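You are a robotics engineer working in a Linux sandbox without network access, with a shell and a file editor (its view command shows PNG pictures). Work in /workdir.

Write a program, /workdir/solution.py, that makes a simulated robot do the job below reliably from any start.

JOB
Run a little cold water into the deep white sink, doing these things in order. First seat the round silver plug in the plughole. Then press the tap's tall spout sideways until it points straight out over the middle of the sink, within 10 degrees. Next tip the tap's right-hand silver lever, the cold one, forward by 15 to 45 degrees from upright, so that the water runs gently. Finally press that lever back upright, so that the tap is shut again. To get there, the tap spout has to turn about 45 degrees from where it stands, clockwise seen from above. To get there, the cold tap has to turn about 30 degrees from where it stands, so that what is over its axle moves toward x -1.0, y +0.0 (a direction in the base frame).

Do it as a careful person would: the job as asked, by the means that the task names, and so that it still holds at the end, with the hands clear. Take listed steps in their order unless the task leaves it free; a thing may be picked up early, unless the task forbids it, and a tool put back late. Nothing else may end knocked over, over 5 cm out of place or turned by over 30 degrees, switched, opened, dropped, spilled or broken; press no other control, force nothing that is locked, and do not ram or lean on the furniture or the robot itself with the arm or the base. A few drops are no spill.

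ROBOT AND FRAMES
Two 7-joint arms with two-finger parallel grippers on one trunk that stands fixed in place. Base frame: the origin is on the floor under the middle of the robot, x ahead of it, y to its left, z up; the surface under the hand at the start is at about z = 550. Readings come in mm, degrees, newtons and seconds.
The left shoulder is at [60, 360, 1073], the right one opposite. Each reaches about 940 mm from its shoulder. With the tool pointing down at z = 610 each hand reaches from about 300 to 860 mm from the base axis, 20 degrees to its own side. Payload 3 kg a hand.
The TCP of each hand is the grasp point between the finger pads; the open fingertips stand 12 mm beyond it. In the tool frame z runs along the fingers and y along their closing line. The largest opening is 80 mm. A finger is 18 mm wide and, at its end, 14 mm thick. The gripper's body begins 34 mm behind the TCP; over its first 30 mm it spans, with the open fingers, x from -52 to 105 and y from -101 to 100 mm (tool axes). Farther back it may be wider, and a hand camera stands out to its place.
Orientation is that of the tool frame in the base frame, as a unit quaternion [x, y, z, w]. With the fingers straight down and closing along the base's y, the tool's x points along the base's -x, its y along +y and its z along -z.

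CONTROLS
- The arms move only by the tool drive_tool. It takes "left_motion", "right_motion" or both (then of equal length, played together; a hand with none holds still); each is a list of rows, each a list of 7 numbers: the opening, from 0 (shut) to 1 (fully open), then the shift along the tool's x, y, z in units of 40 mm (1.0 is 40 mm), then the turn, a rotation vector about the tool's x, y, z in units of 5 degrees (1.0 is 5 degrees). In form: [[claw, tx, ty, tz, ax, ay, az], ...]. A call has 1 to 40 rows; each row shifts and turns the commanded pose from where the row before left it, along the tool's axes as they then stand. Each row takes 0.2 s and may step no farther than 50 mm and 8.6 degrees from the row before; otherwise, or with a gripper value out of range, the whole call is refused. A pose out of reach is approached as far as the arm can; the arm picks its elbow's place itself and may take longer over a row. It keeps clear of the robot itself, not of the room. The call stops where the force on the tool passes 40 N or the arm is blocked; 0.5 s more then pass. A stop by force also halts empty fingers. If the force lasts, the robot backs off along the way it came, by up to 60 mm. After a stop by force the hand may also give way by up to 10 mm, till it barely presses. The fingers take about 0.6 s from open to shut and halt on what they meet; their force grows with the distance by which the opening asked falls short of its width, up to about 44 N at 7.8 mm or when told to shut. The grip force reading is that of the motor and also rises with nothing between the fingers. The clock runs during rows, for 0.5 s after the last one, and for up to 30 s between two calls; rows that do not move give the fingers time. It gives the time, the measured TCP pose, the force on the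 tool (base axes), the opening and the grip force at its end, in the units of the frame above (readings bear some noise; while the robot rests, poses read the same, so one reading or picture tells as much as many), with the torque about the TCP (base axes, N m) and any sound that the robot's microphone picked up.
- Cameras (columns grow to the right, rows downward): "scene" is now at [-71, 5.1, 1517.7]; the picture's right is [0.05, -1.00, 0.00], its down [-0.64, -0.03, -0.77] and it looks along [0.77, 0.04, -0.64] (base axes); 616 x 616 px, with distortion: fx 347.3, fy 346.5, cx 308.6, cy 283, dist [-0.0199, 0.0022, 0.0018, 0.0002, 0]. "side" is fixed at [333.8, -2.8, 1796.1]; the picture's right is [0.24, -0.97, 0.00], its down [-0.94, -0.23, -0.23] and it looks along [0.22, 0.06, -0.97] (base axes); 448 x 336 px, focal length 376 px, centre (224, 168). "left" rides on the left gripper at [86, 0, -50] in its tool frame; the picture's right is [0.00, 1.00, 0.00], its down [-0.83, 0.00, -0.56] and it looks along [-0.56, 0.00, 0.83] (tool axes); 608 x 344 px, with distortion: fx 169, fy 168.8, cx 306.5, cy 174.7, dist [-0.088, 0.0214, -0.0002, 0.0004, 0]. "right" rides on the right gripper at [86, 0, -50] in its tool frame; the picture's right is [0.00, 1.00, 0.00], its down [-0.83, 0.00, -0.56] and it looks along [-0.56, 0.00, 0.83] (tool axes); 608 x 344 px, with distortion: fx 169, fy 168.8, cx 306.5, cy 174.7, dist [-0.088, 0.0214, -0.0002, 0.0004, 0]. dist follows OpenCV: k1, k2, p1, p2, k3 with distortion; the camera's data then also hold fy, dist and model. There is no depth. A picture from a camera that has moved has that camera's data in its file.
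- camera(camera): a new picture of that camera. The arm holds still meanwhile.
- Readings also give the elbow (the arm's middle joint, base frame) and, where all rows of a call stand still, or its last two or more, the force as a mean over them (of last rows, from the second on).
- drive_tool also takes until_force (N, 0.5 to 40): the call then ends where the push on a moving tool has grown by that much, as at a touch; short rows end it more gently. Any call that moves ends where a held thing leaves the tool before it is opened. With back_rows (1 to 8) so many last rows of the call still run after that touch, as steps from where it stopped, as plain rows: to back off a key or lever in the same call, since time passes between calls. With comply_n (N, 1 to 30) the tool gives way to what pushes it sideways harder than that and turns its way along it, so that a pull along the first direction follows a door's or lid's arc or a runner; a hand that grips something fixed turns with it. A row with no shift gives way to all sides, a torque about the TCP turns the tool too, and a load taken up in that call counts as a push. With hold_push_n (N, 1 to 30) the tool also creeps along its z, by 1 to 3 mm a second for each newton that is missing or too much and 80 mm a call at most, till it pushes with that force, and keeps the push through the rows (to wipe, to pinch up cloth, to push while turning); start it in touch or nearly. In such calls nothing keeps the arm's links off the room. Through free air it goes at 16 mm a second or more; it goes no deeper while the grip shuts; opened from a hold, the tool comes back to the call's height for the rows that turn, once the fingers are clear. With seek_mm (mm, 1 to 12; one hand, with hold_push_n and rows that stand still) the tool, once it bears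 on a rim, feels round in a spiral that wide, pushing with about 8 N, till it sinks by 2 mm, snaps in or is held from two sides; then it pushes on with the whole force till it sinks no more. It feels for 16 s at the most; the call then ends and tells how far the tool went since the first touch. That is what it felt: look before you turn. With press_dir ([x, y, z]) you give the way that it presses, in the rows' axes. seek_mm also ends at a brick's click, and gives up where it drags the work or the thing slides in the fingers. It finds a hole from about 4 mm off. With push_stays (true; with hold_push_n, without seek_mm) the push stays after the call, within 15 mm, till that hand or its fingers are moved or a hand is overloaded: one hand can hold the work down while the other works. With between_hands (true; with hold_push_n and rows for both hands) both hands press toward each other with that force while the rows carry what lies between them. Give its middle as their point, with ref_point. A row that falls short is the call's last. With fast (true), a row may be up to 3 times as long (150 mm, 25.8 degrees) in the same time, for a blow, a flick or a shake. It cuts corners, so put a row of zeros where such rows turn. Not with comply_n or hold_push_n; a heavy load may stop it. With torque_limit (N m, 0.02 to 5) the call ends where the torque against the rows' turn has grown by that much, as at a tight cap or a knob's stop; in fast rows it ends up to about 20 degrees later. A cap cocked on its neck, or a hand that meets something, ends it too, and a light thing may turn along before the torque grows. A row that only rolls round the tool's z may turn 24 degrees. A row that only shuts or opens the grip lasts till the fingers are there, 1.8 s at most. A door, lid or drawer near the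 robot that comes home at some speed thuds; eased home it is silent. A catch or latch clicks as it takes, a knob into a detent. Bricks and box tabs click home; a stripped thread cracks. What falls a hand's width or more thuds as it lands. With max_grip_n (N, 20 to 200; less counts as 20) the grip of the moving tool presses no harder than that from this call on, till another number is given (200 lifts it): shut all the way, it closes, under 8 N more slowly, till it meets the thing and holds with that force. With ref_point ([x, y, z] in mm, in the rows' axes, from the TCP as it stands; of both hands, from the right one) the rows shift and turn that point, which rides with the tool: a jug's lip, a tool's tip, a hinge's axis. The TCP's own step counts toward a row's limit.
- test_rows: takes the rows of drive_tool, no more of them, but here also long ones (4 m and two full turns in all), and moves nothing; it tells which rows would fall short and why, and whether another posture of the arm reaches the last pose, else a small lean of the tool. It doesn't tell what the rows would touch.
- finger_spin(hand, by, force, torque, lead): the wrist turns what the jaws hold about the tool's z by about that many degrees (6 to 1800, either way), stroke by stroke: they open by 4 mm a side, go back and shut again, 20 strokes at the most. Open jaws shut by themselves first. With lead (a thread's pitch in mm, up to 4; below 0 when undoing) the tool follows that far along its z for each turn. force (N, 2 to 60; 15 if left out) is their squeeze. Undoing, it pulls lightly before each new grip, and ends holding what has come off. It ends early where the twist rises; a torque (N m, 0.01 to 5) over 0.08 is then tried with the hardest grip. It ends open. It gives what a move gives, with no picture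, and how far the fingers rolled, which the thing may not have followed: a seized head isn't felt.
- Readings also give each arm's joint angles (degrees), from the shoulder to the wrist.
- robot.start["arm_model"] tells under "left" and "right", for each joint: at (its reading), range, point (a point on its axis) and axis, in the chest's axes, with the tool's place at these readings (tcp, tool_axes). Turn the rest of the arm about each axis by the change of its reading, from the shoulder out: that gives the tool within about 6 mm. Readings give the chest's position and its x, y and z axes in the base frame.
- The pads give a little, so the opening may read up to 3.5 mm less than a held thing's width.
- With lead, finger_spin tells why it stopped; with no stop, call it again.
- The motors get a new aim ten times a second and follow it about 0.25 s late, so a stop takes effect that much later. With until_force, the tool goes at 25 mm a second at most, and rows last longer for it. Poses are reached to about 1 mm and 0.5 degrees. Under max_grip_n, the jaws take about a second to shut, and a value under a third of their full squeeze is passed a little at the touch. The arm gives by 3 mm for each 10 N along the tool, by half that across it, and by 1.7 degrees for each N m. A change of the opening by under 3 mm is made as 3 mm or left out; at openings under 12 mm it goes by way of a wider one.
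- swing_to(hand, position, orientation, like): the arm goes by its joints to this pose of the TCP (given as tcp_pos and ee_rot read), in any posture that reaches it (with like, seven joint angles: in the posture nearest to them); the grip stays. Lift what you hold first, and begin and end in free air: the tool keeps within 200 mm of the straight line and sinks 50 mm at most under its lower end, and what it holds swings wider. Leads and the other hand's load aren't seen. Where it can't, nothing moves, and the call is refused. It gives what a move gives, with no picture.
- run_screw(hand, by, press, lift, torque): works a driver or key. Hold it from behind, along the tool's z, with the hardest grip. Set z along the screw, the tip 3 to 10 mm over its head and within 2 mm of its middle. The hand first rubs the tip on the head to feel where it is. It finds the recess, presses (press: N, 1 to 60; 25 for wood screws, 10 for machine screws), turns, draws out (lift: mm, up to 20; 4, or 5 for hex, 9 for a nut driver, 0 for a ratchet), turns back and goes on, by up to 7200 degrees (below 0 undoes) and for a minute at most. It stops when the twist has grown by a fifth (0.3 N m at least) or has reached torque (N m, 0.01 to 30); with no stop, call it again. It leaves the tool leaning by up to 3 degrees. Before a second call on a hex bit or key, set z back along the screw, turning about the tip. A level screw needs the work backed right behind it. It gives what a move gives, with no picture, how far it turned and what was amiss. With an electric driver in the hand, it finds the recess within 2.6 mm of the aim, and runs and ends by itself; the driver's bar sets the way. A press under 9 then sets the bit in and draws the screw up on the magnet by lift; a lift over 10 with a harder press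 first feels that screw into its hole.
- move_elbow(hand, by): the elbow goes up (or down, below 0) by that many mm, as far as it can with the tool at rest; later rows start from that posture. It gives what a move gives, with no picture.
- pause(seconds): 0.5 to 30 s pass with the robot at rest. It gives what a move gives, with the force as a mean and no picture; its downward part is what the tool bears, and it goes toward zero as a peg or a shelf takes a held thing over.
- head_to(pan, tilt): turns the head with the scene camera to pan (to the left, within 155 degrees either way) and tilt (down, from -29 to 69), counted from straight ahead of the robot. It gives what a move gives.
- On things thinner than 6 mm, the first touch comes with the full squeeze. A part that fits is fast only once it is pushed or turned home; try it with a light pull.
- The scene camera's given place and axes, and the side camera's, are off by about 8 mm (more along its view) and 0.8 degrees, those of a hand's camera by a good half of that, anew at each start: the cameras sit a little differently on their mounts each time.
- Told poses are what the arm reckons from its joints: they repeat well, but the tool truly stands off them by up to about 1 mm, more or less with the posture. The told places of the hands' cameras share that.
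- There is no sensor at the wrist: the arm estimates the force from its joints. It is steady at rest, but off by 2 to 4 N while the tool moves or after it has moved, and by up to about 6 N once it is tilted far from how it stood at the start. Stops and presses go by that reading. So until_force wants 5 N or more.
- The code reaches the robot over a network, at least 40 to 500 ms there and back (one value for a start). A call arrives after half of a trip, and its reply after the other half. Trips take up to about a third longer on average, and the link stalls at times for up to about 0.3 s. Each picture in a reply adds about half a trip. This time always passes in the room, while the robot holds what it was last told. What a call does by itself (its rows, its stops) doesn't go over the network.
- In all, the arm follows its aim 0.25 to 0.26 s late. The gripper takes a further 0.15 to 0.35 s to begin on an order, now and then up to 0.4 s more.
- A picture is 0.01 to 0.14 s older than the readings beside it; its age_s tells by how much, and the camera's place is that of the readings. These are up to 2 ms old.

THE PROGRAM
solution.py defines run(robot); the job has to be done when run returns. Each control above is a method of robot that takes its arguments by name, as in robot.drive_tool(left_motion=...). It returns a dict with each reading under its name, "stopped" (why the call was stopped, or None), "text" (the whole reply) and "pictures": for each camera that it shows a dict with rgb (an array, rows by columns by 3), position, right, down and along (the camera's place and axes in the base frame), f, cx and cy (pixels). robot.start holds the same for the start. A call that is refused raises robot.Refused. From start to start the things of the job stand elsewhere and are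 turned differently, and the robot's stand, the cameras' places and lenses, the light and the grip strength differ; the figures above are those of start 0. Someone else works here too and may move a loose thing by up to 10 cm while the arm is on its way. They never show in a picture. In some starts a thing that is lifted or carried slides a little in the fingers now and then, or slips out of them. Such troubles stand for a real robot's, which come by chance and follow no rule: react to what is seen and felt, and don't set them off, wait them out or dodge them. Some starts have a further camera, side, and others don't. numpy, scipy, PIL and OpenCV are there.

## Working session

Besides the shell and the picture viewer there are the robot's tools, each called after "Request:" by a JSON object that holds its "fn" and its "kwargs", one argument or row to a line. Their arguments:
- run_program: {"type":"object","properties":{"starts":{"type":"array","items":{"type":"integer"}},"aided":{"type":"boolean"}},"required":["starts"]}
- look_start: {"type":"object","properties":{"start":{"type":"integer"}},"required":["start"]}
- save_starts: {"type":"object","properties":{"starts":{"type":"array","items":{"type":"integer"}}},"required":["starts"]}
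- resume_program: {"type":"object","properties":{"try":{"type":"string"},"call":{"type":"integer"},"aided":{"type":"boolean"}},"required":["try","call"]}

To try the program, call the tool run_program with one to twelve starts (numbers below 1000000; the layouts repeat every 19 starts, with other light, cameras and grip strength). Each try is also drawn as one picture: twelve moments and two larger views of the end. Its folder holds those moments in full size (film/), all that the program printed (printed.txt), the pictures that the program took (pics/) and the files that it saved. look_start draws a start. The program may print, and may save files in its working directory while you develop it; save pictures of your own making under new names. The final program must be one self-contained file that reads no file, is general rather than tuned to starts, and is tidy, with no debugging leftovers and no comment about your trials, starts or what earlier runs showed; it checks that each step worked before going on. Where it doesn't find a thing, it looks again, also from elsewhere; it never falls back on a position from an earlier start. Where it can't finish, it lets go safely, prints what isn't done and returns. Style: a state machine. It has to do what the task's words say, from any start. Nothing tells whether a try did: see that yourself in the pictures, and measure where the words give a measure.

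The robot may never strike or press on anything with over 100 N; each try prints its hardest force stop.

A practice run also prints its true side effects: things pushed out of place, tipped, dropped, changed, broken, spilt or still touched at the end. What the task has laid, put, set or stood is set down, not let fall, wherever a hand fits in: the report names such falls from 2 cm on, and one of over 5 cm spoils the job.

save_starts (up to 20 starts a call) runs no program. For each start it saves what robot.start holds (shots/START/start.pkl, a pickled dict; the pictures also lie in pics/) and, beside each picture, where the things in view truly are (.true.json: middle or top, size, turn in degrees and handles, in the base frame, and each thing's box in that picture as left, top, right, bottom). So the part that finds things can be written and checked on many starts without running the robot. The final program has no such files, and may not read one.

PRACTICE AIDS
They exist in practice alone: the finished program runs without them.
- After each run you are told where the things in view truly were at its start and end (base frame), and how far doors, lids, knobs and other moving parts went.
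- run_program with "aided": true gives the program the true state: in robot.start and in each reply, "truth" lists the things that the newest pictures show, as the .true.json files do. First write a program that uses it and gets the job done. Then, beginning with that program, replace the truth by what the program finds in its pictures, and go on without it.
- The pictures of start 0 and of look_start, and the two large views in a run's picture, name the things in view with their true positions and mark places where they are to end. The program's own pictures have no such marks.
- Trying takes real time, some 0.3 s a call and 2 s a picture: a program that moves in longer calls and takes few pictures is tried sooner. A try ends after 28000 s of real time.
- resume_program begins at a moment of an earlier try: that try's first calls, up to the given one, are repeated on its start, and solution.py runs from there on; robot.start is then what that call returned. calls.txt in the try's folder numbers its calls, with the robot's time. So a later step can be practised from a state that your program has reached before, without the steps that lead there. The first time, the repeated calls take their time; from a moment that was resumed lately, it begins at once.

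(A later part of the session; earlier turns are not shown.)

Request:
{"fn": "run_program", "kwargs": {
  "starts": [100,101,102,103,104,105,106,107,108,109,110,111]
}}

```text
start 100: the program ran to its end; ended at 92 s after 41 calls; force stops 0; side effects: none; picture: runs/019_start100/film.png
truly, at the start (base frame, mm): plug middle [784.0, 220.0, 873.0], turned -90.0 degrees; deep sink plug hole top [515.0, 0.0, 550.0], turned -90.0 degrees; tap spout middle [732.0, -55.0, 1130.0], turned to 45.0 degrees (shut 0.0, open 60.0); cold tap middle [787.0, -64.0, 931.0], turned to -0.0 degrees (shut 0.0, open 85.0); mangle pressure screw middle [820.0, -530.0, 1201.0], turned to 0.0 degrees (shut 0.0, open 270.0); mangle roller yoke middle [820.0, -530.0, 1092.0], slid to 0.0 (shut 0.0, open 4.0); mangle top roller middle [820.0, -530.0, 1052.0], turned to 0.0 degrees (shut 0.0, open 360.0); carousel peg middle [830.0, -448.0, 1545.0], turned to -0.0 degrees (shut 0.0, open 17.0); carousel peg middle [870.0, -397.0, 1545.0], turned to -0.0 degrees (shut 0.0, open 17.0); mangle crank middle [820.0, -543.0, 995.0], turned to -0.0 degrees (shut 0.0, open 360.0); carousel peg middle [815.0, -510.0, 1545.0], turned to -0.0 degrees (shut 0.0, open 17.0); carousel peg middle [928.0, -370.0, 1545.0], turned to -0.0 degrees (shut 0.0, open 17.0)
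truly, at the end (base frame, mm): plug middle [516.0, -2.0, 564.0], turned -90.0 degrees; deep sink plug hole top [515.0, 0.0, 550.0], turned -90.0 degrees; tap spout middle [709.0, 0.0, 1130.0], turned to -0.2 degrees (shut 0.0, open 60.0); cold tap middle [787.0, -64.0, 931.0], turned to -0.0 degrees (shut 0.0, open 85.0); heated airer switch middle [627.0, 330.0, 1416.0], turned to -10.0 degrees (shut -10.0, open 10.0); mangle pressure screw middle [820.0, -530.0, 1201.0], turned to 0.0 degrees (shut 0.0, open 270.0); hot tap middle [787.0, 63.0, 931.0], turned to 0.0 degrees (shut 0.0, open 85.0); mangle roller yoke middle [820.0, -530.0, 1092.0], slid to 0.0 (shut 0.0, open 4.0); mangle top roller middle [820.0, -530.0, 1052.0], turned to 0.0 degrees (shut 0.0, open 360.0)
truly, parts that move: tap spout turns from 0 (shut) to 60 (open) degrees: 45 at the start, -0.2 to 45 on the way, -0.2 at the end; cold tap turns from 0 (shut) to 85 (open) degrees: -0 at the start, -0 to 32.4 on the way, -0 at the end; mangle pressure screw turns from 0 (shut) to 270 (open) degrees: 0 at the start, 0 to 0 on the way, 0 at the end; mangle roller yoke slides from 0 (shut) to 4 (open) mm: 0 at the start, 0 to 0 on the way, 0 at the end; mangle top roller turns from 0 (shut) to 360 (open) degrees: 0 at the start, 0 to 0 on the way, 0 at the end; carousel peg turns from 0 (shut) to 17 (open) degrees: -0 at the start, -0 to -0 on the way, -0 at the end; carousel peg turns from 0 (shut) to 17 (open) degrees: -0 at the start, -0 to -0 on the way, -0 at the end; mangle crank turns from 0 (shut) to 360 (open) degrees: -0 at the start, -0 to -0 on the way, -0 at the end
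The plug is seated, 1.8 mm from the middle.
The spout points out over the sink, -0 degrees off.
The cold lever leans forward by 32 degrees.
The cold lever is upright again.
The job is done.

start 101: the program ran to its end; ended at 98 s after 42 calls; force stops 0; side effects: none; picture: runs/019_start101/film.png
truly, at the start (base frame, mm): plug middle [734.0, 220.0, 873.0], turned -90.0 degrees; deep sink plug hole top [465.0, 0.0, 550.0], turned -90.0 degrees; tap spout middle [682.0, -55.0, 1130.0], turned to 45.0 degrees (shut 0.0, open 60.0); cold tap middle [737.0, -64.0, 931.0], turned to -0.0 degrees (shut 0.0, open 85.0)
truly, at the end (base frame, mm): plug middle [465.0, -1.0, 564.0], turned -90.0 degrees; deep sink plug hole top [465.0, 0.0, 550.0], turned -90.0 degrees; tap spout middle [659.0, 1.0, 1130.0], turned to -0.7 degrees (shut 0.0, open 60.0); cold tap middle [737.0, -64.0, 931.0], turned to -0.0 degrees (shut 0.0, open 85.0); heated airer switch middle [577.0, 330.0, 1416.0], turned to -10.0 degrees (shut -10.0, open 10.0); mangle pressure screw middle [770.0, -530.0, 1201.0], turned to 0.0 degrees (shut 0.0, open 270.0); hot tap middle [737.0, 63.0, 931.0], turned to 0.0 degrees (shut 0.0, open 85.0); mangle roller yoke middle [770.0, -530.0, 1092.0], slid to 0.0 (shut 0.0, open 4.0); mangle top roller middle [770.0, -530.0, 1052.0], turned to 0.0 degrees (shut 0.0, open 360.0)
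truly, parts that move: tap spout turns from 0 (shut) to 60 (open) degrees: 45 at the start, -0.7 to 45 on the way, -0.7 at the end; cold tap turns from 0 (shut) to 85 (open) degrees: -0 at the start, -0 to 31.2 on the way, -0 at the end; mangle pressure screw turns from 0 (shut) to 270 (open) degrees: 0 at the start, 0 to 0 on the way, 0 at the end; mangle roller yoke slides from 0 (shut) to 4 (open) mm: 0 at the start, 0 to 0 on the way, 0 at the end; hot tap turns from 0 (shut) to 85 (open) degrees: 0 at the start, 0 to 0 on the way, 0 at the end; carousel peg turns from 0 (shut) to 17 (open) degrees: -0 at the start, -0 to -0 on the way, -0 at the end; mangle top roller turns from 0 (shut) to 360 (open) degrees: 0 at the start, 0 to 0 on the way, 0 at the end; carousel peg turns from 0 (shut) to 17 (open) degrees: -0 at the start, -0 to -0 on the way, -0 at the end
The plug is seated, 2.0 mm from the middle.
The spout points out over the sink, -1 degrees off.
The cold lever leans forward by 31 degrees.
The cold lever is upright again.
The job is done.

start 102: the program ran to its end; ended at 92 s after 46 calls; force stops 0; side effects: none; picture: runs/019_start102/film.png
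truly, at the start (base frame, mm): plug middle [784.0, 270.0, 873.0], turned -90.0 degrees; deep sink plug hole top [515.0, 50.0, 550.0], turned -90.0 degrees; tap spout middle [732.0, -5.0, 1130.0], turned to 45.0 degrees (shut 0.0, open 60.0); cold tap middle [787.0, -14.0, 931.0], turned to -0.0 degrees (shut 0.0, open 85.0); mangle pressure screw middle [820.0, -480.0, 1201.0], turned to 0.0 degrees (shut 0.0, open 270.0)
truly, at the end (base frame, mm): plug middle [512.0, 52.0, 564.0], turned -78.0 degrees; deep sink plug hole top [515.0, 50.0, 550.0], turned -90.0 degrees; tap spout middle [709.0, 48.0, 1130.0], turned to 1.0 degrees (shut 0.0, open 60.0); cold tap middle [787.0, -14.0, 931.0], turned to -0.0 degrees (shut 0.0, open 85.0); heated airer switch middle [627.0, 380.0, 1416.0], turned to -10.0 degrees (shut -10.0, open 10.0); mangle pressure screw middle [820.0, -480.0, 1201.0], turned to 0.0 degrees (shut 0.0, open 270.0); hot tap middle [787.0, 113.0, 931.0], turned to 0.0 degrees (shut 0.0, open 85.0); mangle roller yoke middle [820.0, -480.0, 1092.0], slid to 0.0 (shut 0.0, open 4.0); mangle top roller middle [820.0, -480.0, 1052.0], turned to 0.0 degrees (shut 0.0, open 360.0)
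truly, parts that move: tap spout turns from 0 (shut) to 60 (open) degrees: 45 at the start, 1 to 45 on the way, 1 at the end; cold tap turns from 0 (shut) to 85 (open) degrees: -0 at the start, -0 to 30 on the way, -0 at the end; mangle pressure screw turns from 0 (shut) to 270 (open) degrees: 0 at the start, 0 to 0 on the way, 0 at the end; mangle roller yoke slides from 0 (shut) to 4 (open) mm: 0 at the start, 0 to 0 on the way, 0 at the end; hot tap turns from 0 (shut) to 85 (open) degrees: 0 at the start, 0 to 0 on the way, 0 at the end; mangle top roller turns from 0 (shut) to 360 (open) degrees: 0 at the start, 0 to 0 on the way, 0 at the end; carousel peg turns from 0 (shut) to 17 (open) degrees: -0 at the start, -0 to -0 on the way, -0 at the end; mangle crank turns from 0 (shut) to 360 (open) degrees: -0 at the start, -0 to -0 on the way, -0 at the end
approach_plug: the plug is not where it was seen
The plug is seated, 2.4 mm from the middle.
The spout points out over the sink, 1 degrees off.
The cold lever leans forward by 29 degrees.
The cold lever is upright again.
The job is done.

start 103: the program ran to its end; ended at 101 s after 46 calls; force stops 0; side effects: none; picture: runs/019_start103/film.png
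truly, at the start (base frame, mm): plug middle [834.0, 220.0, 873.0], turned -90.0 degrees; deep sink plug hole top [565.0, 0.0, 550.0], turned -90.0 degrees; tap spout middle [782.0, -55.0, 1130.0], turned to 45.0 degrees (shut 0.0, open 60.0); cold tap middle [837.0, -64.0, 931.0], turned to -0.0 degrees (shut 0.0, open 85.0); heated airer switch middle [677.0, 330.0, 1416.0], turned to -10.0 degrees (shut -10.0, open 10.0); mangle pressure screw middle [870.0, -530.0, 1201.0], turned to 0.0 degrees (shut 0.0, open 270.0); mangle roller yoke middle [870.0, -530.0, 1092.0], slid to 0.0 (shut 0.0, open 4.0); mangle top roller middle [870.0, -530.0, 1052.0], turned to 0.0 degrees (shut 0.0, open 360.0)
truly, at the end (base frame, mm): plug middle [564.0, -1.0, 564.0], turned -87.0 degrees; deep sink plug hole top [565.0, 0.0, 550.0], turned -90.0 degrees; tap spout middle [759.0, -3.0, 1130.0], turned to 1.8 degrees (shut 0.0, open 60.0); cold tap middle [837.0, -64.0, 931.0], turned to -0.0 degrees (shut 0.0, open 85.0); heated airer switch middle [677.0, 330.0, 1416.0], turned to -10.0 degrees (shut -10.0, open 10.0); mangle pressure screw middle [870.0, -530.0, 1201.0], turned to 0.0 degrees (shut 0.0, open 270.0); hot tap middle [837.0, 63.0, 931.0], turned to 0.0 degrees (shut 0.0, open 85.0); mangle roller yoke middle [870.0, -530.0, 1092.0], slid to 0.0 (shut 0.0, open 4.0); mangle top roller middle [870.0, -530.0, 1052.0], turned to 0.0 degrees (shut 0.0, open 360.0)
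truly, parts that move: tap spout turns from 0 (shut) to 60 (open) degrees: 45 at the start, 1.8 to 45 on the way, 1.8 at the end; cold tap turns from 0 (shut) to 85 (open) degrees: -0 at the start, -0 to 32 on the way, -0 at the end; heated airer switch turns from -10 (shut) to 10 (open) degrees: -10 at the start, -10 to -10 on the way, -10 at the end; mangle pressure screw turns from 0 (shut) to 270 (open) degrees: 0 at the start, 0 to 0 on the way, 0 at the end; mangle roller yoke slides from 0 (shut) to 4 (open) mm: 0 at the start, 0 to 0 on the way, 0 at the end; mangle top roller turns from 0 (shut) to 360 (open) degrees: 0 at the start, 0 to 0 on the way, 0 at the end; hot tap turns from 0 (shut) to 85 (open) degrees: 0 at the start, 0 to 0 on the way, 0 at the end; carousel peg turns from 0 (shut) to 17 (open) degrees: -0 at the start, -0 to -0 on the way, -0 at the end
approach_plug: the plug is not where it was seen
The plug is seated, 0.1 mm from the middle.
The spout points out over the sink, 2 degrees off.
The cold lever leans forward by 31 degrees.
The cold lever is upright again.
The job is done.

start 104: the program ran to its end; ended at 89 s after 42 calls; force stops 0; side effects: none; picture: runs/019_start104/film.png
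truly, at the start (base frame, mm): plug middle [734.0, 170.0, 873.0], turned -90.0 degrees; deep sink plug hole top [465.0, -50.0, 550.0], turned -90.0 degrees; tap spout middle [682.0, -105.0, 1130.0], turned to 45.0 degrees (shut 0.0, open 60.0); cold tap middle [737.0, -114.0, 931.0], turned to -0.0 degrees (shut 0.0, open 85.0); heated airer switch middle [577.0, 280.0, 1416.0], turned to -10.0 degrees (shut -10.0, open 10.0); mangle pressure screw middle [770.0, -580.0, 1201.0], turned to 0.0 degrees (shut 0.0, open 270.0)
truly, at the end (base frame, mm): plug middle [466.0, -51.0, 564.0], turned -90.0 degrees; deep sink plug hole top [465.0, -50.0, 550.0], turned -90.0 degrees; tap spout middle [659.0, -51.0, 1130.0], turned to 0.6 degrees (shut 0.0, open 60.0); cold tap middle [737.0, -114.0, 931.0], turned to -0.0 degrees (shut 0.0, open 85.0); heated airer switch middle [577.0, 280.0, 1416.0], turned to -10.0 degrees (shut -10.0, open 10.0); mangle pressure screw middle [770.0, -580.0, 1201.0], turned to 0.0 degrees (shut 0.0, open 270.0); hot tap middle [737.0, 13.0, 931.0], turned to 0.0 degrees (shut 0.0, open 85.0); mangle roller yoke middle [770.0, -580.0, 1092.0], slid to 0.0 (shut 0.0, open 4.0); mangle top roller middle [770.0, -580.0, 1052.0], turned to 0.0 degrees (shut 0.0, open 360.0)
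truly, parts that move: tap spout turns from 0 (shut) to 60 (open) degrees: 45 at the start, 0.6 to 45 on the way, 0.6 at the end; cold tap turns from 0 (shut) to 85 (open) degrees: -0 at the start, -0 to 30.9 on the way, -0 at the end; heated airer switch turns from -10 (shut) to 10 (open) degrees: -10 at the start, -10 to -10 on the way, -10 at the end; mangle pressure screw turns from 0 (shut) to 270 (open) degrees: 0 at the start, 0 to 0 on the way, 0 at the end; mangle roller yoke slides from 0 (shut) to 4 (open) mm: 0 at the start, 0 to 0 on the way, 0 at the end; hot tap turns from 0 (shut) to 85 (open) degrees: 0 at the start, 0 to 0 on the way, 0 at the end; mangle top roller turns from 0 (shut) to 360 (open) degrees: 0 at the start, 0 to 0 on the way, 0 at the end; mangle crank turns from 0 (shut) to 360 (open) degrees: -0 at the start, -0 to -0 on the way, -0 at the end
The plug is seated, 1.7 mm from the middle.
The spout points out over the sink, 1 degrees off.
The cold lever leans forward by 30 degrees.
The cold lever is upright again.
The job is done.

start 105: the program ran to its end; ended at 103 s after 42 calls; force stops 0; side effects: none; picture: runs/019_start105/film.png
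truly, at the start (base frame, mm): plug middle [734.0, 220.0, 873.0], turned -90.0 degrees; deep sink plug hole top [465.0, 0.0, 550.0], turned -90.0 degrees; tap spout middle [682.0, -55.0, 1130.0], turned to 45.0 degrees (shut 0.0, open 60.0); cold tap middle [737.0, -64.0, 931.0], turned to -0.0 degrees (shut 0.0, open 85.0); heated airer switch middle [577.0, 330.0, 1416.0], turned to -10.0 degrees (shut -10.0, open 10.0); mangle pressure screw middle [770.0, -530.0, 1201.0], turned to 0.0 degrees (shut 0.0, open 270.0); mangle roller yoke middle [770.0, -530.0, 1092.0], slid to 0.0 (shut 0.0, open 4.0); mangle top roller middle [770.0, -530.0, 1052.0], turned to 0.0 degrees (shut 0.0, open 360.0); hot tap middle [737.0, 63.0, 931.0], turned to 0.0 degrees (shut 0.0, open 85.0); mangle crank middle [770.0, -543.0, 995.0], turned to -0.0 degrees (shut 0.0, open 360.0)
truly, at the end (base frame, mm): plug middle [465.0, -2.0, 564.0], turned -90.0 degrees; deep sink plug hole top [465.0, 0.0, 550.0], turned -90.0 degrees; tap spout middle [659.0, -3.0, 1130.0], turned to 1.8 degrees (shut 0.0, open 60.0); cold tap middle [737.0, -64.0, 931.0], turned to -0.0 degrees (shut 0.0, open 85.0); heated airer switch middle [577.0, 330.0, 1416.0], turned to -10.0 degrees (shut -10.0, open 10.0); hot tap middle [737.0, 63.0, 931.0], turned to 0.0 degrees (shut 0.0, open 85.0); mangle roller yoke middle [770.0, -530.0, 1092.0], slid to 0.0 (shut 0.0, open 4.0); mangle top roller middle [770.0, -530.0, 1052.0], turned to 0.0 degrees (shut 0.0, open 360.0); carousel peg middle [820.0, -397.0, 1545.0], turned to -0.0 degrees (shut 0.0, open 17.0)
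truly, parts that move: tap spout turns from 0 (shut) to 60 (open) degrees: 45 at the start, 1.8 to 45 on the way, 1.8 at the end; cold tap turns from 0 (shut) to 85 (open) degrees: -0 at the start, -0 to 29.1 on the way, -0 at the end; heated airer switch turns from -10 (shut) to 10 (open) degrees: -10 at the start, -10 to -10 on the way, -10 at the end; mangle pressure screw turns from 0 (shut) to 270 (open) degrees: 0 at the start, 0 to 0 on the way, 0 at the end; mangle roller yoke slides from 0 (shut) to 4 (open) mm: 0 at the start, 0 to 0 on the way, 0 at the end; mangle top roller turns from 0 (shut) to 360 (open) degrees: 0 at the start, 0 to 0 on the way, 0 at the end; hot tap turns from 0 (shut) to 85 (open) degrees: 0 at the start, 0 to 0 on the way, 0 at the end; mangle crank turns from 0 (shut) to 360 (open) degrees: -0 at the start, -0 to -0 on the way, -0 at the end
The plug is seated, 2.4 mm from the middle.
The spout points out over the sink, 2 degrees off.
The cold lever leans forward by 29 degrees.
The cold lever is upright again.
The job is done.

start 106: the program ran to its end; ended at 94 s after 41 calls; force stops 0; side effects: none; picture: runs/019_start106/film.png
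truly, at the start (base frame, mm): plug middle [784.0, 120.0, 873.0], turned -90.0 degrees; deep sink plug hole top [515.0, -100.0, 550.0], turned -90.0 degrees; tap spout middle [732.0, -155.0, 1130.0], turned to 45.0 degrees (shut 0.0, open 60.0); cold tap middle [787.0, -164.0, 931.0], turned to -0.0 degrees (shut 0.0, open 85.0); mangle pressure screw middle [820.0, -630.0, 1201.0], turned to 0.0 degrees (shut 0.0, open 270.0); mangle roller yoke middle [820.0, -630.0, 1092.0], slid to 0.0 (shut 0.0, open 4.0)
truly, at the end (base frame, mm): plug middle [513.0, -101.0, 564.0], turned -90.0 degrees; deep sink plug hole top [515.0, -100.0, 550.0], turned -90.0 degrees; tap spout middle [709.0, -100.0, 1130.0], turned to 0.3 degrees (shut 0.0, open 60.0); cold tap middle [787.0, -164.0, 931.0], turned to -0.0 degrees (shut 0.0, open 85.0); heated airer switch middle [627.0, 230.0, 1416.0], turned to -10.0 degrees (shut -10.0, open 10.0); mangle pressure screw middle [820.0, -630.0, 1201.0], turned to 0.0 degrees (shut 0.0, open 270.0); hot tap middle [787.0, -36.0, 931.0], turned to 0.0 degrees (shut 0.0, open 85.0); mangle roller yoke middle [820.0, -630.0, 1092.0], slid to 0.0 (shut 0.0, open 4.0); mangle top roller middle [820.0, -630.0, 1052.0], turned to 0.0 degrees (shut 0.0, open 360.0)
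truly, parts that move: tap spout turns from 0 (shut) to 60 (open) degrees: 45 at the start, 0.3 to 45 on the way, 0.3 at the end; cold tap turns from 0 (shut) to 85 (open) degrees: -0 at the start, -0 to 31.3 on the way, -0 at the end; mangle pressure screw turns from 0 (shut) to 270 (open) degrees: 0 at the start, 0 to 0 on the way, 0 at the end; mangle roller yoke slides from 0 (shut) to 4 (open) mm: 0 at the start, 0 to 0 on the way, 0 at the end; hot tap turns from 0 (shut) to 85 (open) degrees: 0 at the start, 0 to 0 on the way, 0 at the end; carousel peg turns from 0 (shut) to 17 (open) degrees: -0 at the start, -0 to -0 on the way, -0 at the end; carousel peg turns from 0 (shut) to 17 (open) degrees: -0 at the start, -0 to -0 on the way, -0 at the end; carousel peg turns from 0 (shut) to 17 (open) degrees: -0 at the start, -0 to -0 on the way, -0 at the end
The plug is seated, 4.5 mm from the middle.
The spout points out over the sink, 0 degrees off.
The cold lever leans forward by 31 degrees.
The cold lever is upright again.
The job is done.

start 107: the program ran to its end; ended at 86 s after 41 calls; force stops 0; side effects: none; picture: runs/019_start107/film.png
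truly, at the start (base frame, mm): plug middle [734.0, 220.0, 873.0], turned -90.0 degrees; deep sink plug hole top [465.0, 0.0, 550.0], turned -90.0 degrees; tap spout middle [682.0, -55.0, 1130.0], turned to 45.0 degrees (shut 0.0, open 60.0); cold tap middle [737.0, -64.0, 931.0], turned to -0.0 degrees (shut 0.0, open 85.0); mangle pressure screw middle [770.0, -530.0, 1201.0], turned to 0.0 degrees (shut 0.0, open 270.0); hand towel middle [830.0, 561.0, 1312.0], its own corners [[821.0, 696.0, 1179.0], [815.0, 418.0, 1195.0], [848.0, 433.0, 1184.0], [835.0, 701.0, 1201.0]], 7% lying open; hot tap middle [737.0, 63.0, 931.0], turned to 0.0 degrees (shut 0.0, open 85.0)
truly, at the end (base frame, mm): plug middle [465.0, -1.0, 564.0], turned -90.0 degrees; deep sink plug hole top [465.0, 0.0, 550.0], turned -90.0 degrees; tap spout middle [659.0, -2.0, 1130.0], turned to 1.2 degrees (shut 0.0, open 60.0); cold tap middle [737.0, -64.0, 931.0], turned to -0.0 degrees (shut 0.0, open 85.0); heated airer switch middle [577.0, 330.0, 1416.0], turned to -10.0 degrees (shut -10.0, open 10.0); hot tap middle [737.0, 63.0, 931.0], turned to 0.0 degrees (shut 0.0, open 85.0); mangle roller yoke middle [770.0, -530.0, 1092.0], slid to 0.0 (shut 0.0, open 4.0); mangle top roller middle [770.0, -530.0, 1052.0], turned to 0.0 degrees (shut 0.0, open 360.0); carousel peg middle [820.0, -397.0, 1545.0], turned to -0.0 degrees (shut 0.0, open 17.0)
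truly, parts that move: tap spout turns from 0 (shut) to 60 (open) degrees: 45 at the start, 1.2 to 45 on the way, 1.2 at the end; cold tap turns from 0 (shut) to 85 (open) degrees: -0 at the start, -0 to 31.4 on the way, -0 at the end; mangle pressure screw turns from 0 (shut) to 270 (open) degrees: 0 at the start, 0 to 0 on the way, 0 at the end; hot tap turns from 0 (shut) to 85 (open) degrees: 0 at the start, 0 to 0 on the way, 0 at the end; mangle roller yoke slides from 0 (shut) to 4 (open) mm: 0 at the start, 0 to 0 on the way, 0 at the end; mangle top roller turns from 0 (shut) to 360 (open) degrees: 0 at the start, 0 to 0 on the way, 0 at the end; carousel peg turns from 0 (shut) to 17 (open) degrees: -0 at the start, -0 to -0 on the way, -0 at the end; heated airer switch turns from -10 (shut) to 10 (open) degrees: -10 at the start, -10 to -10 on the way, -10 at the end
The plug is seated, 1.8 mm from the middle.
The spout points out over the sink, -0 degrees off.
The cold lever leans forward by 31 degrees.
The cold lever is upright again.
The job is done.

start 108: the program ran to its end; ended at 97 s after 47 calls; force stops 0; side effects: none; picture: runs/019_start108/film.png
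truly, at the start (base frame, mm): plug middle [734.0, 220.0, 873.0], turned -90.0 degrees; deep sink plug hole top [465.0, 0.0, 550.0], turned -90.0 degrees; tap spout middle [682.0, -55.0, 1130.0], turned to 45.0 degrees (shut 0.0, open 60.0); cold tap middle [737.0, -64.0, 931.0], turned to -0.0 degrees (shut 0.0, open 85.0); heated airer switch middle [577.0, 330.0, 1416.0], turned to -10.0 degrees (shut -10.0, open 10.0); mangle pressure screw middle [770.0, -530.0, 1201.0], turned to 0.0 degrees (shut 0.0, open 270.0)
truly, at the end (base frame, mm): plug middle [463.0, 1.0, 564.0], turned -92.0 degrees; deep sink plug hole top [465.0, 0.0, 550.0], turned -90.0 degrees; tap spout middle [659.0, 0.0, 1130.0], turned to -0.1 degrees (shut 0.0, open 60.0); cold tap middle [737.0, -64.0, 931.0], turned to -0.0 degrees (shut 0.0, open 85.0); heated airer switch middle [577.0, 330.0, 1416.0], turned to -10.0 degrees (shut -10.0, open 10.0); mangle pressure screw middle [770.0, -530.0, 1201.0], turned to 0.0 degrees (shut 0.0, open 270.0); hot tap middle [737.0, 63.0, 931.0], turned to 0.0 degrees (shut 0.0, open 85.0); mangle roller yoke middle [770.0, -530.0, 1092.0], slid to 0.0 (shut 0.0, open 4.0); mangle top roller middle [770.0, -530.0, 1052.0], turned to 0.0 degrees (shut 0.0, open 360.0)
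truly, parts that move: tap spout turns from 0 (shut) to 60 (open) degrees: 45 at the start, -0.1 to 45 on the way, -0.1 at the end; cold tap turns from 0 (shut) to 85 (open) degrees: -0 at the start, -0 to 31.5 on the way, -0 at the end; heated airer switch turns from -10 (shut) to 10 (open) degrees: -10 at the start, -10 to -10 on the way, -10 at the end; mangle pressure screw turns from 0 (shut) to 270 (open) degrees: 0 at the start, 0 to 0 on the way, 0 at the end; mangle roller yoke slides from 0 (shut) to 4 (open) mm: 0 at the start, 0 to 0 on the way, 0 at the end; hot tap turns from 0 (shut) to 85 (open) degrees: 0 at the start, 0 to 0 on the way, 0 at the end; mangle top roller turns from 0 (shut) to 360 (open) degrees: 0 at the start, 0 to 0 on the way, 0 at the end; mangle crank turns from 0 (shut) to 360 (open) degrees: -0 at the start, -0 to -0 on the way, -0 at the end
approach_plug: the plug is not where it was seen
The plug is seated, 1.7 mm from the middle.
The spout points out over the sink, -0 degrees off.
The cold lever leans forward by 31 degrees.
The cold lever is upright again.
The job is done.

start 109: the program ran to its end; ended at 117 s after 46 calls; force stops 0; side effects: none; picture: runs/019_start109/film.png
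truly, at the start (base frame, mm): plug middle [734.0, 220.0, 873.0], turned -90.0 degrees; deep sink plug hole top [465.0, 0.0, 550.0], turned -90.0 degrees; tap spout middle [682.0, -55.0, 1130.0], turned to 45.0 degrees (shut 0.0, open 60.0); cold tap middle [737.0, -64.0, 931.0], turned to -0.0 degrees (shut 0.0, open 85.0); mangle pressure screw middle [770.0, -530.0, 1201.0], turned to 0.0 degrees (shut 0.0, open 270.0); hot tap middle [737.0, 63.0, 931.0], turned to 0.0 degrees (shut 0.0, open 85.0); mangle roller yoke middle [770.0, -530.0, 1092.0], slid to 0.0 (shut 0.0, open 4.0); hand towel middle [830.0, 561.0, 1312.0], its own corners [[821.0, 696.0, 1179.0], [815.0, 418.0, 1195.0], [848.0, 433.0, 1184.0], [835.0, 701.0, 1201.0]], 7% lying open; mangle top roller middle [770.0, -530.0, 1052.0], turned to 0.0 degrees (shut 0.0, open 360.0)
truly, at the end (base frame, mm): plug middle [463.0, 2.0, 564.0], turned -87.0 degrees; deep sink plug hole top [465.0, 0.0, 550.0], turned -90.0 degrees; tap spout middle [659.0, -1.0, 1130.0], turned to 0.6 degrees (shut 0.0, open 60.0); cold tap middle [737.0, -64.0, 931.0], turned to -0.0 degrees (shut 0.0, open 85.0); heated airer switch middle [577.0, 330.0, 1416.0], turned to -10.0 degrees (shut -10.0, open 10.0); mangle pressure screw middle [770.0, -530.0, 1201.0], turned to 0.0 degrees (shut 0.0, open 270.0); hot tap middle [737.0, 63.0, 931.0], turned to 0.0 degrees (shut 0.0, open 85.0); mangle roller yoke middle [770.0, -530.0, 1092.0], slid to 0.0 (shut 0.0, open 4.0); mangle top roller middle [770.0, -530.0, 1052.0], turned to 0.0 degrees (shut 0.0, open 360.0)
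truly, parts that move: tap spout turns from 0 (shut) to 60 (open) degrees: 45 at the start, 0.6 to 45 on the way, 0.6 at the end; cold tap turns from 0 (shut) to 85 (open) degrees: -0 at the start, -0 to 29.4 on the way, -0 at the end; mangle pressure screw turns from 0 (shut) to 270 (open) degrees: 0 at the start, 0 to 0 on the way, 0 at the end; hot tap turns from 0 (shut) to 85 (open) degrees: 0 at the start, 0 to 0 on the way, 0 at the end; mangle roller yoke slides from 0 (shut) to 4 (open) mm: 0 at the start, 0 to 0 on the way, 0 at the end; mangle top roller turns from 0 (shut) to 360 (open) degrees: 0 at the start, 0 to 0 on the way, 0 at the end; heated airer switch turns from -10 (shut) to 10 (open) degrees: -10 at the start, -10 to -10 on the way, -10 at the end; mangle crank turns from 0 (shut) to 360 (open) degrees: -0 at the start, -0 to -0 on the way, -0 at the end
approach_plug: the plug is not where it was seen
The plug is seated, 1.7 mm from the middle.
The spout points out over the sink, 0 degrees off.
The cold lever leans forward by 28 degrees.
The cold lever is upright again.
The job is done.

start 110: the program ran to its end; ended at 112 s after 46 calls; force stops 0; side effects: none; picture: runs/019_start110/film.png
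truly, at the start (base frame, mm): plug middle [734.0, 270.0, 873.0], turned -90.0 degrees; deep sink plug hole top [465.0, 50.0, 550.0], turned -90.0 degrees; tap spout middle [682.0, -5.0, 1130.0], turned to 45.0 degrees (shut 0.0, open 60.0); cold tap middle [737.0, -14.0, 931.0], turned to -0.0 degrees (shut 0.0, open 85.0); mangle pressure screw middle [770.0, -480.0, 1201.0], turned to 0.0 degrees (shut 0.0, open 270.0); mangle roller yoke middle [770.0, -480.0, 1092.0], slid to 0.0 (shut 0.0, open 4.0); mangle top roller middle [770.0, -480.0, 1052.0], turned to 0.0 degrees (shut 0.0, open 360.0); carousel peg middle [780.0, -398.0, 1545.0], turned to -0.0 degrees (shut 0.0, open 17.0); carousel peg middle [820.0, -347.0, 1545.0], turned to -0.0 degrees (shut 0.0, open 17.0)
truly, at the end (base frame, mm): plug middle [466.0, 49.0, 564.0], turned -87.0 degrees; deep sink plug hole top [465.0, 50.0, 550.0], turned -90.0 degrees; tap spout middle [659.0, 50.0, 1130.0], turned to -0.5 degrees (shut 0.0, open 60.0); cold tap middle [737.0, -14.0, 931.0], turned to -0.0 degrees (shut 0.0, open 85.0); heated airer switch middle [577.0, 380.0, 1416.0], turned to -10.0 degrees (shut -10.0, open 10.0); mangle pressure screw middle [770.0, -480.0, 1201.0], turned to 0.0 degrees (shut 0.0, open 270.0); hot tap middle [737.0, 113.0, 931.0], turned to 0.0 degrees (shut 0.0, open 85.0); mangle roller yoke middle [770.0, -480.0, 1092.0], slid to 0.0 (shut 0.0, open 4.0); mangle top roller middle [770.0, -480.0, 1052.0], turned to 0.0 degrees (shut 0.0, open 360.0)
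truly, parts that move: tap spout turns from 0 (shut) to 60 (open) degrees: 45 at the start, -0.5 to 45 on the way, -0.5 at the end; cold tap turns from 0 (shut) to 85 (open) degrees: -0 at the start, -0 to 29.1 on the way, -0 at the end; mangle pressure screw turns from 0 (shut) to 270 (open) degrees: 0 at the start, 0 to 0 on the way, 0 at the end; mangle roller yoke slides from 0 (shut) to 4 (open) mm: 0 at the start, 0 to 0 on the way, 0 at the end; mangle top roller turns from 0 (shut) to 360 (open) degrees: 0 at the start, 0 to 0 on the way, 0 at the end; carousel peg turns from 0 (shut) to 17 (open) degrees: -0 at the start, -0 to -0 on the way, -0 at the end; carousel peg turns from 0 (shut) to 17 (open) degrees: -0 at the start, -0 to -0 on the way, -0 at the end; hot tap turns from 0 (shut) to 85 (open) degrees: 0 at the start, 0 to 0 on the way, 0 at the end
approach_plug: the plug is not where it was seen
The plug is seated, 1.5 mm from the middle.
The spout points out over the sink, 0 degrees off.
The cold lever leans forward by 29 degrees.
The cold lever is upright again.
The job is done.

start 111: the program ran to its end; ended at 92 s after 41 calls; force stops 0; side effects: none; picture: runs/019_start111/film.png
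truly, at the start (base frame, mm): plug middle [734.0, 220.0, 873.0], turned -90.0 degrees; deep sink plug hole top [465.0, 0.0, 550.0], turned -90.0 degrees; tap spout middle [682.0, -55.0, 1130.0], turned to 45.0 degrees (shut 0.0, open 60.0); cold tap middle [737.0, -64.0, 931.0], turned to -0.0 degrees (shut 0.0, open 85.0); mangle pressure screw middle [770.0, -530.0, 1201.0], turned to 0.0 degrees (shut 0.0, open 270.0)
truly, at the end (base frame, mm): plug middle [467.0, 0.0, 564.0], turned -95.0 degrees; deep sink plug hole top [465.0, 0.0, 550.0], turned -90.0 degrees; tap spout middle [659.0, -1.0, 1130.0], turned to 0.7 degrees (shut 0.0, open 60.0); cold tap middle [737.0, -64.0, 931.0], turned to -0.0 degrees (shut 0.0, open 85.0); heated airer switch middle [577.0, 330.0, 1416.0], turned to -10.0 degrees (shut -10.0, open 10.0); mangle pressure screw middle [770.0, -530.0, 1201.0], turned to 0.0 degrees (shut 0.0, open 270.0); hot tap middle [737.0, 64.0, 931.0], turned to 0.0 degrees (shut 0.0, open 85.0); mangle roller yoke middle [770.0, -530.0, 1092.0], slid to 0.0 (shut 0.0, open 4.0); mangle top roller middle [770.0, -530.0, 1052.0], turned to 0.0 degrees (shut 0.0, open 360.0)
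truly, parts that move: tap spout turns from 0 (shut) to 60 (open) degrees: 45 at the start, 0.7 to 45 on the way, 0.7 at the end; cold tap turns from 0 (shut) to 85 (open) degrees: -0 at the start, -0 to 30.6 on the way, -0 at the end; mangle pressure screw turns from 0 (shut) to 270 (open) degrees: 0 at the start, 0 to 0 on the way, 0 at the end; mangle roller yoke slides from 0 (shut) to 4 (open) mm: 0 at the start, 0 to 0 on the way, 0 at the end; hot tap turns from 0 (shut) to 85 (open) degrees: 0 at the start, 0 to 0 on the way, 0 at the end; carousel peg turns from 0 (shut) to 17 (open) degrees: -0 at the start, -0 to -0 on the way, -0 at the end; mangle top roller turns from 0 (shut) to 360 (open) degrees: 0 at the start, 0 to 0 on the way, 0 at the end; carousel peg turns from 0 (shut) to 17 (open) degrees: -0 at the start, -0 to -0 on the way, -0 at the end
The plug is seated, 4.5 mm from the middle.
The spout points out over the sink, -0 degrees off.
The cold lever leans forward by 30 degrees.
The cold lever is upright again.
The job is done.
```

```bash
cd /workdir && wc -l solution.py && ls -la solution.py && ls runs | tail -15 && ls runs/019_start102 runs/019_start102/pics && cat runs/019_start102/printed.txt && grep -n "open(\|truth\|pickle\|imwrite\|\.save" solution.py
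```

```text
980 solution.py
-rw-r--r-- 1 agent agent 46258 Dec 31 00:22 solution.py
018_start48
018_start49
018_start50
019_start100
019_start101
019_start102
019_start103
019_start104
019_start105
019_start106
019_start107
019_start108
019_start109
019_start110
019_start111
runs/019_start102:
calls.txt
film
film.png
pics
printed.txt
solution.py

runs/019_start102/pics:
000_left.json
000_left.png
000_right.json
000_right.png
000_scene.json
000_scene.png
000_side.json
000_side.png
005_left.json
005_left.png
008_left.json
008_left.png
011_left.json
011_left.png
017_left.json
017_left.png
025_left.json
025_left.png
029_right.json
029_right.png
035_right.json
035_right.png
039_right.json
039_right.png
046_right.json
046_right.png
057_right.json
057_right.png
approach_plug: the plug is not where it was seen
The plug is seated, 2.4 mm from the middle.
The spout points out over the sink, 1 degrees off.
The cold lever leans forward by 29 degrees.
The cold lever is upright again.
The job is done.
```

View /workdir/runs/019_start102/film.png

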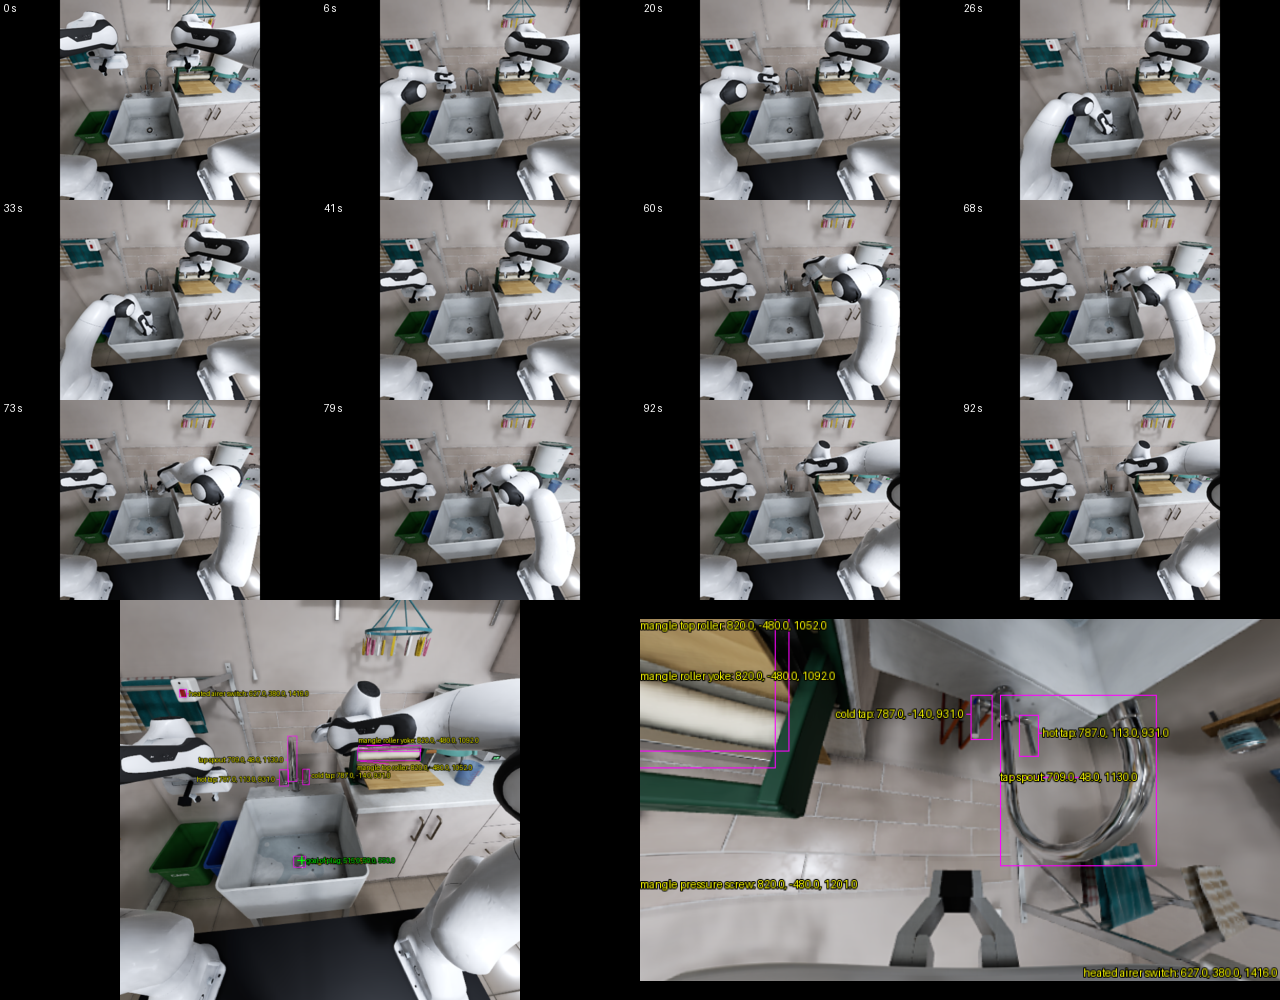

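```bash
cd /workdir && cmp solution.py runs/019_start102/solution.py && echo same && for s in 102 103 108 109 110; do echo $s; ls runs/019_start$s/pics | grep png | head -8 | tr '\n' ' '; echo; head -12 runs/019_start$s/calls.txt | cut -c1-150; done; cat runs/019_start102/pics/005_left.json
```

```text
same
102
000_left.png 000_right.png 000_scene.png 000_side.png 005_left.png 008_left.png 011_left.png 017_left.png 
1 2.0 s drive_tool
2 3.7 s drive_tool
3 6.4 s drive_tool
4 6.4 s camera
5 8.1 s drive_tool
6 9.6 s drive_tool
7 9.7 s camera
8 14.0 s drive_tool
9 14.1 s camera
10 17.1 s drive_tool
11 18.9 s drive_tool
12 20.4 s drive_tool
103
000_left.png 000_right.png 000_scene.png 000_side.png 005_left.png 008_left.png 011_left.png 018_left.png 
1 2.4 s drive_tool
2 4.6 s drive_tool
3 7.5 s drive_tool
4 7.8 s camera
5 9.7 s drive_tool
6 11.6 s drive_tool
7 11.8 s camera
8 16.7 s drive_tool
9 16.9 s camera
10 20.2 s drive_tool
11 21.9 s drive_tool
12 23.5 s drive_tool
108
000_left.png 000_right.png 000_scene.png 000_side.png 005_left.png 009_left.png 011_left.png 018_left.png 
1 3.3 s drive_tool
2 5.3 s drive_tool
3 7.5 s drive_tool
4 7.6 s camera
5 9.2 s drive_tool
6 10.8 s drive_tool
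7 10.9 s camera
8 15.3 s drive_tool
9 15.4 s camera
10 18.6 s drive_tool
11 20.4 s drive_tool
12 21.8 s drive_tool
109
000_left.png 000_right.png 000_scene.png 000_side.png 005_left.png 009_left.png 012_left.png 019_left.png 
1 3.4 s drive_tool
2 5.5 s drive_tool
3 8.0 s drive_tool
4 8.5 s camera
5 10.8 s drive_tool
6 12.7 s drive_tool
7 13.2 s camera
8 18.5 s drive_tool
9 19.1 s camera
10 22.7 s drive_tool
11 24.7 s drive_tool
12 26.5 s drive_tool
110
000_left.png 000_right.png 000_scene.png 000_side.png 005_left.png 009_left.png 012_left.png 019_left.png 
1 2.6 s drive_tool
2 4.6 s drive_tool
3 7.7 s drive_tool
4 8.0 s camera
5 10.1 s drive_tool
6 12.8 s drive_tool
7 13.1 s camera
8 19.0 s drive_tool
9 19.5 s camera
10 23.7 s drive_tool
11 25.6 s drive_tool
12 27.4 s drive_tool
{"position": [693.9, 266.9, 987.2], "right": [0.002, 1.0, -0.0007], "down": [0.8284, -0.0012, 0.5602], "along": [0.5602, -0.0017, -0.8284], "f": 169.0, "cx": 306.5, "cy": 174.7, "fy": 168.8, "dist": [-0.088, 0.0214, -0.0002, 0.0004, 0], "model": "radial", "age_s": 0.02}
```

```bash
cd /workdir && python3 - <<'E'
from PIL import Image, ImageDraw
import glob, os
rows=[]
for s in (102,103,108,109,110):
    d=f'runs/019_start{s}/pics/'
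    fs=[f for f in sorted(glob.glob(d+'*_left.png')) if not os.path.basename(f).startswith('000')][:3]
    rows.append((s,fs))
W,H=456,258
im=Image.new('RGB',(W*3,H*5))
dr=ImageDraw.Draw(im)
for r,(s,fs) in enumerate(rows):
    for c,f in enumerate(fs):
        im.paste(Image.open(f).convert('RGB').resize((W,H)),(c*W,r*H))
        dr.text((c*W+4,r*H+4),f'{s} {os.path.basename(f)}',fill=(255,255,0))
im.save('relook_check.png')
E
grep -n "not where it was seen" -B32 -A12 solution.py | head -90
```

```text
752-            if best_gap < 15 and rig.gap_of_hand(hold) > best_gap + 2:
753-                gap = rig.gap_along(side, [*way_between(rig.pose(side), above(hold)), hold, above(hold),
754-                                           *way_between(above(hold), above(goal)), goal, above(goal),
755-                                           *way_between(above(goal), (np.array(PLUG_LOOKS[1], float), DOWN))])
756-                if gap > best_gap + 2:
757-                    best_gap, best = gap, (side, hold, goal)
758-        return best
759-
760-    def plan(self, plug):
761-        """The state that can do most for the plug where it lies, the hand for it, and that hand's two poses."""
762-        if plug.tilt == UPRIGHT:
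763-            ways = [(self.grasp_plug, knob_grasps(plug))]
764-        else:
765-            ways = [(self.shift_plug, poses) for poses in (turn_overs(plug), fetches(plug, 30), fetches(plug, 90))]
766-        if in_basin(plug.foot):
767-            ways.append((self.drag_plug, drags(plug)))
768-        for state, options in ways:
769-            choice = self.choose(options)
770-            if choice:
771-                return (state, *choice)
772-        raise Trouble('no hand has room at the plug')
773-
774-    def approach_plug(self):
775-        """Hovers over the plug, ready to take hold of it, and looks again from there."""
776-        rig, seen = self.rig, self.plug
777-        state, side, (position, axes), self.goal = self.plan(seen)
778-        self.change_hand(side)
779-        rig.claw[side] = KNOB_CLAW if state == self.grasp_plug else 1.0
780-        self.move_hand(above((position, axes)))
781-        surface = np.append(seen.foot[:2], FLOOR_Z if in_basin(seen.foot) else RIM_Z)
782-        self.plug = plug = find_resting_plug(rig.view(side), [(surface, (24, 24))], 1.5)
783-        if not plug or (plug.tilt == UPRIGHT and plug.score < PLUG_SEEN):
784:            raise Trouble('the plug is not where it was seen')
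785-        swung = plug.tilt == LEANING and np.cos(np.radians(plug.heading - seen.heading)) < 0.94
786-        self.replanning = plug.tilt != seen.tilt or (swung and not self.replanning)
787-        self.hold = position + plug.foot - seen.foot, axes
788-        return self.approach_plug if self.replanning else state
789-
790-    def close_on_plug(self):
791-        self.rig.move(self.hand, above(self.hold, 30), self.hold, stride=5, until_force=12)
792-        self.rig.set_claw(self.hand, 0)
793-
794-    def touch_down(self, pose):
795-        """Lowers the hand till it bears on something near a pose. Gives the pose at which it did."""
796-        if not self.rig.drive(self.hand, [above(pose, -12)], 1.5, until_force=7):
```

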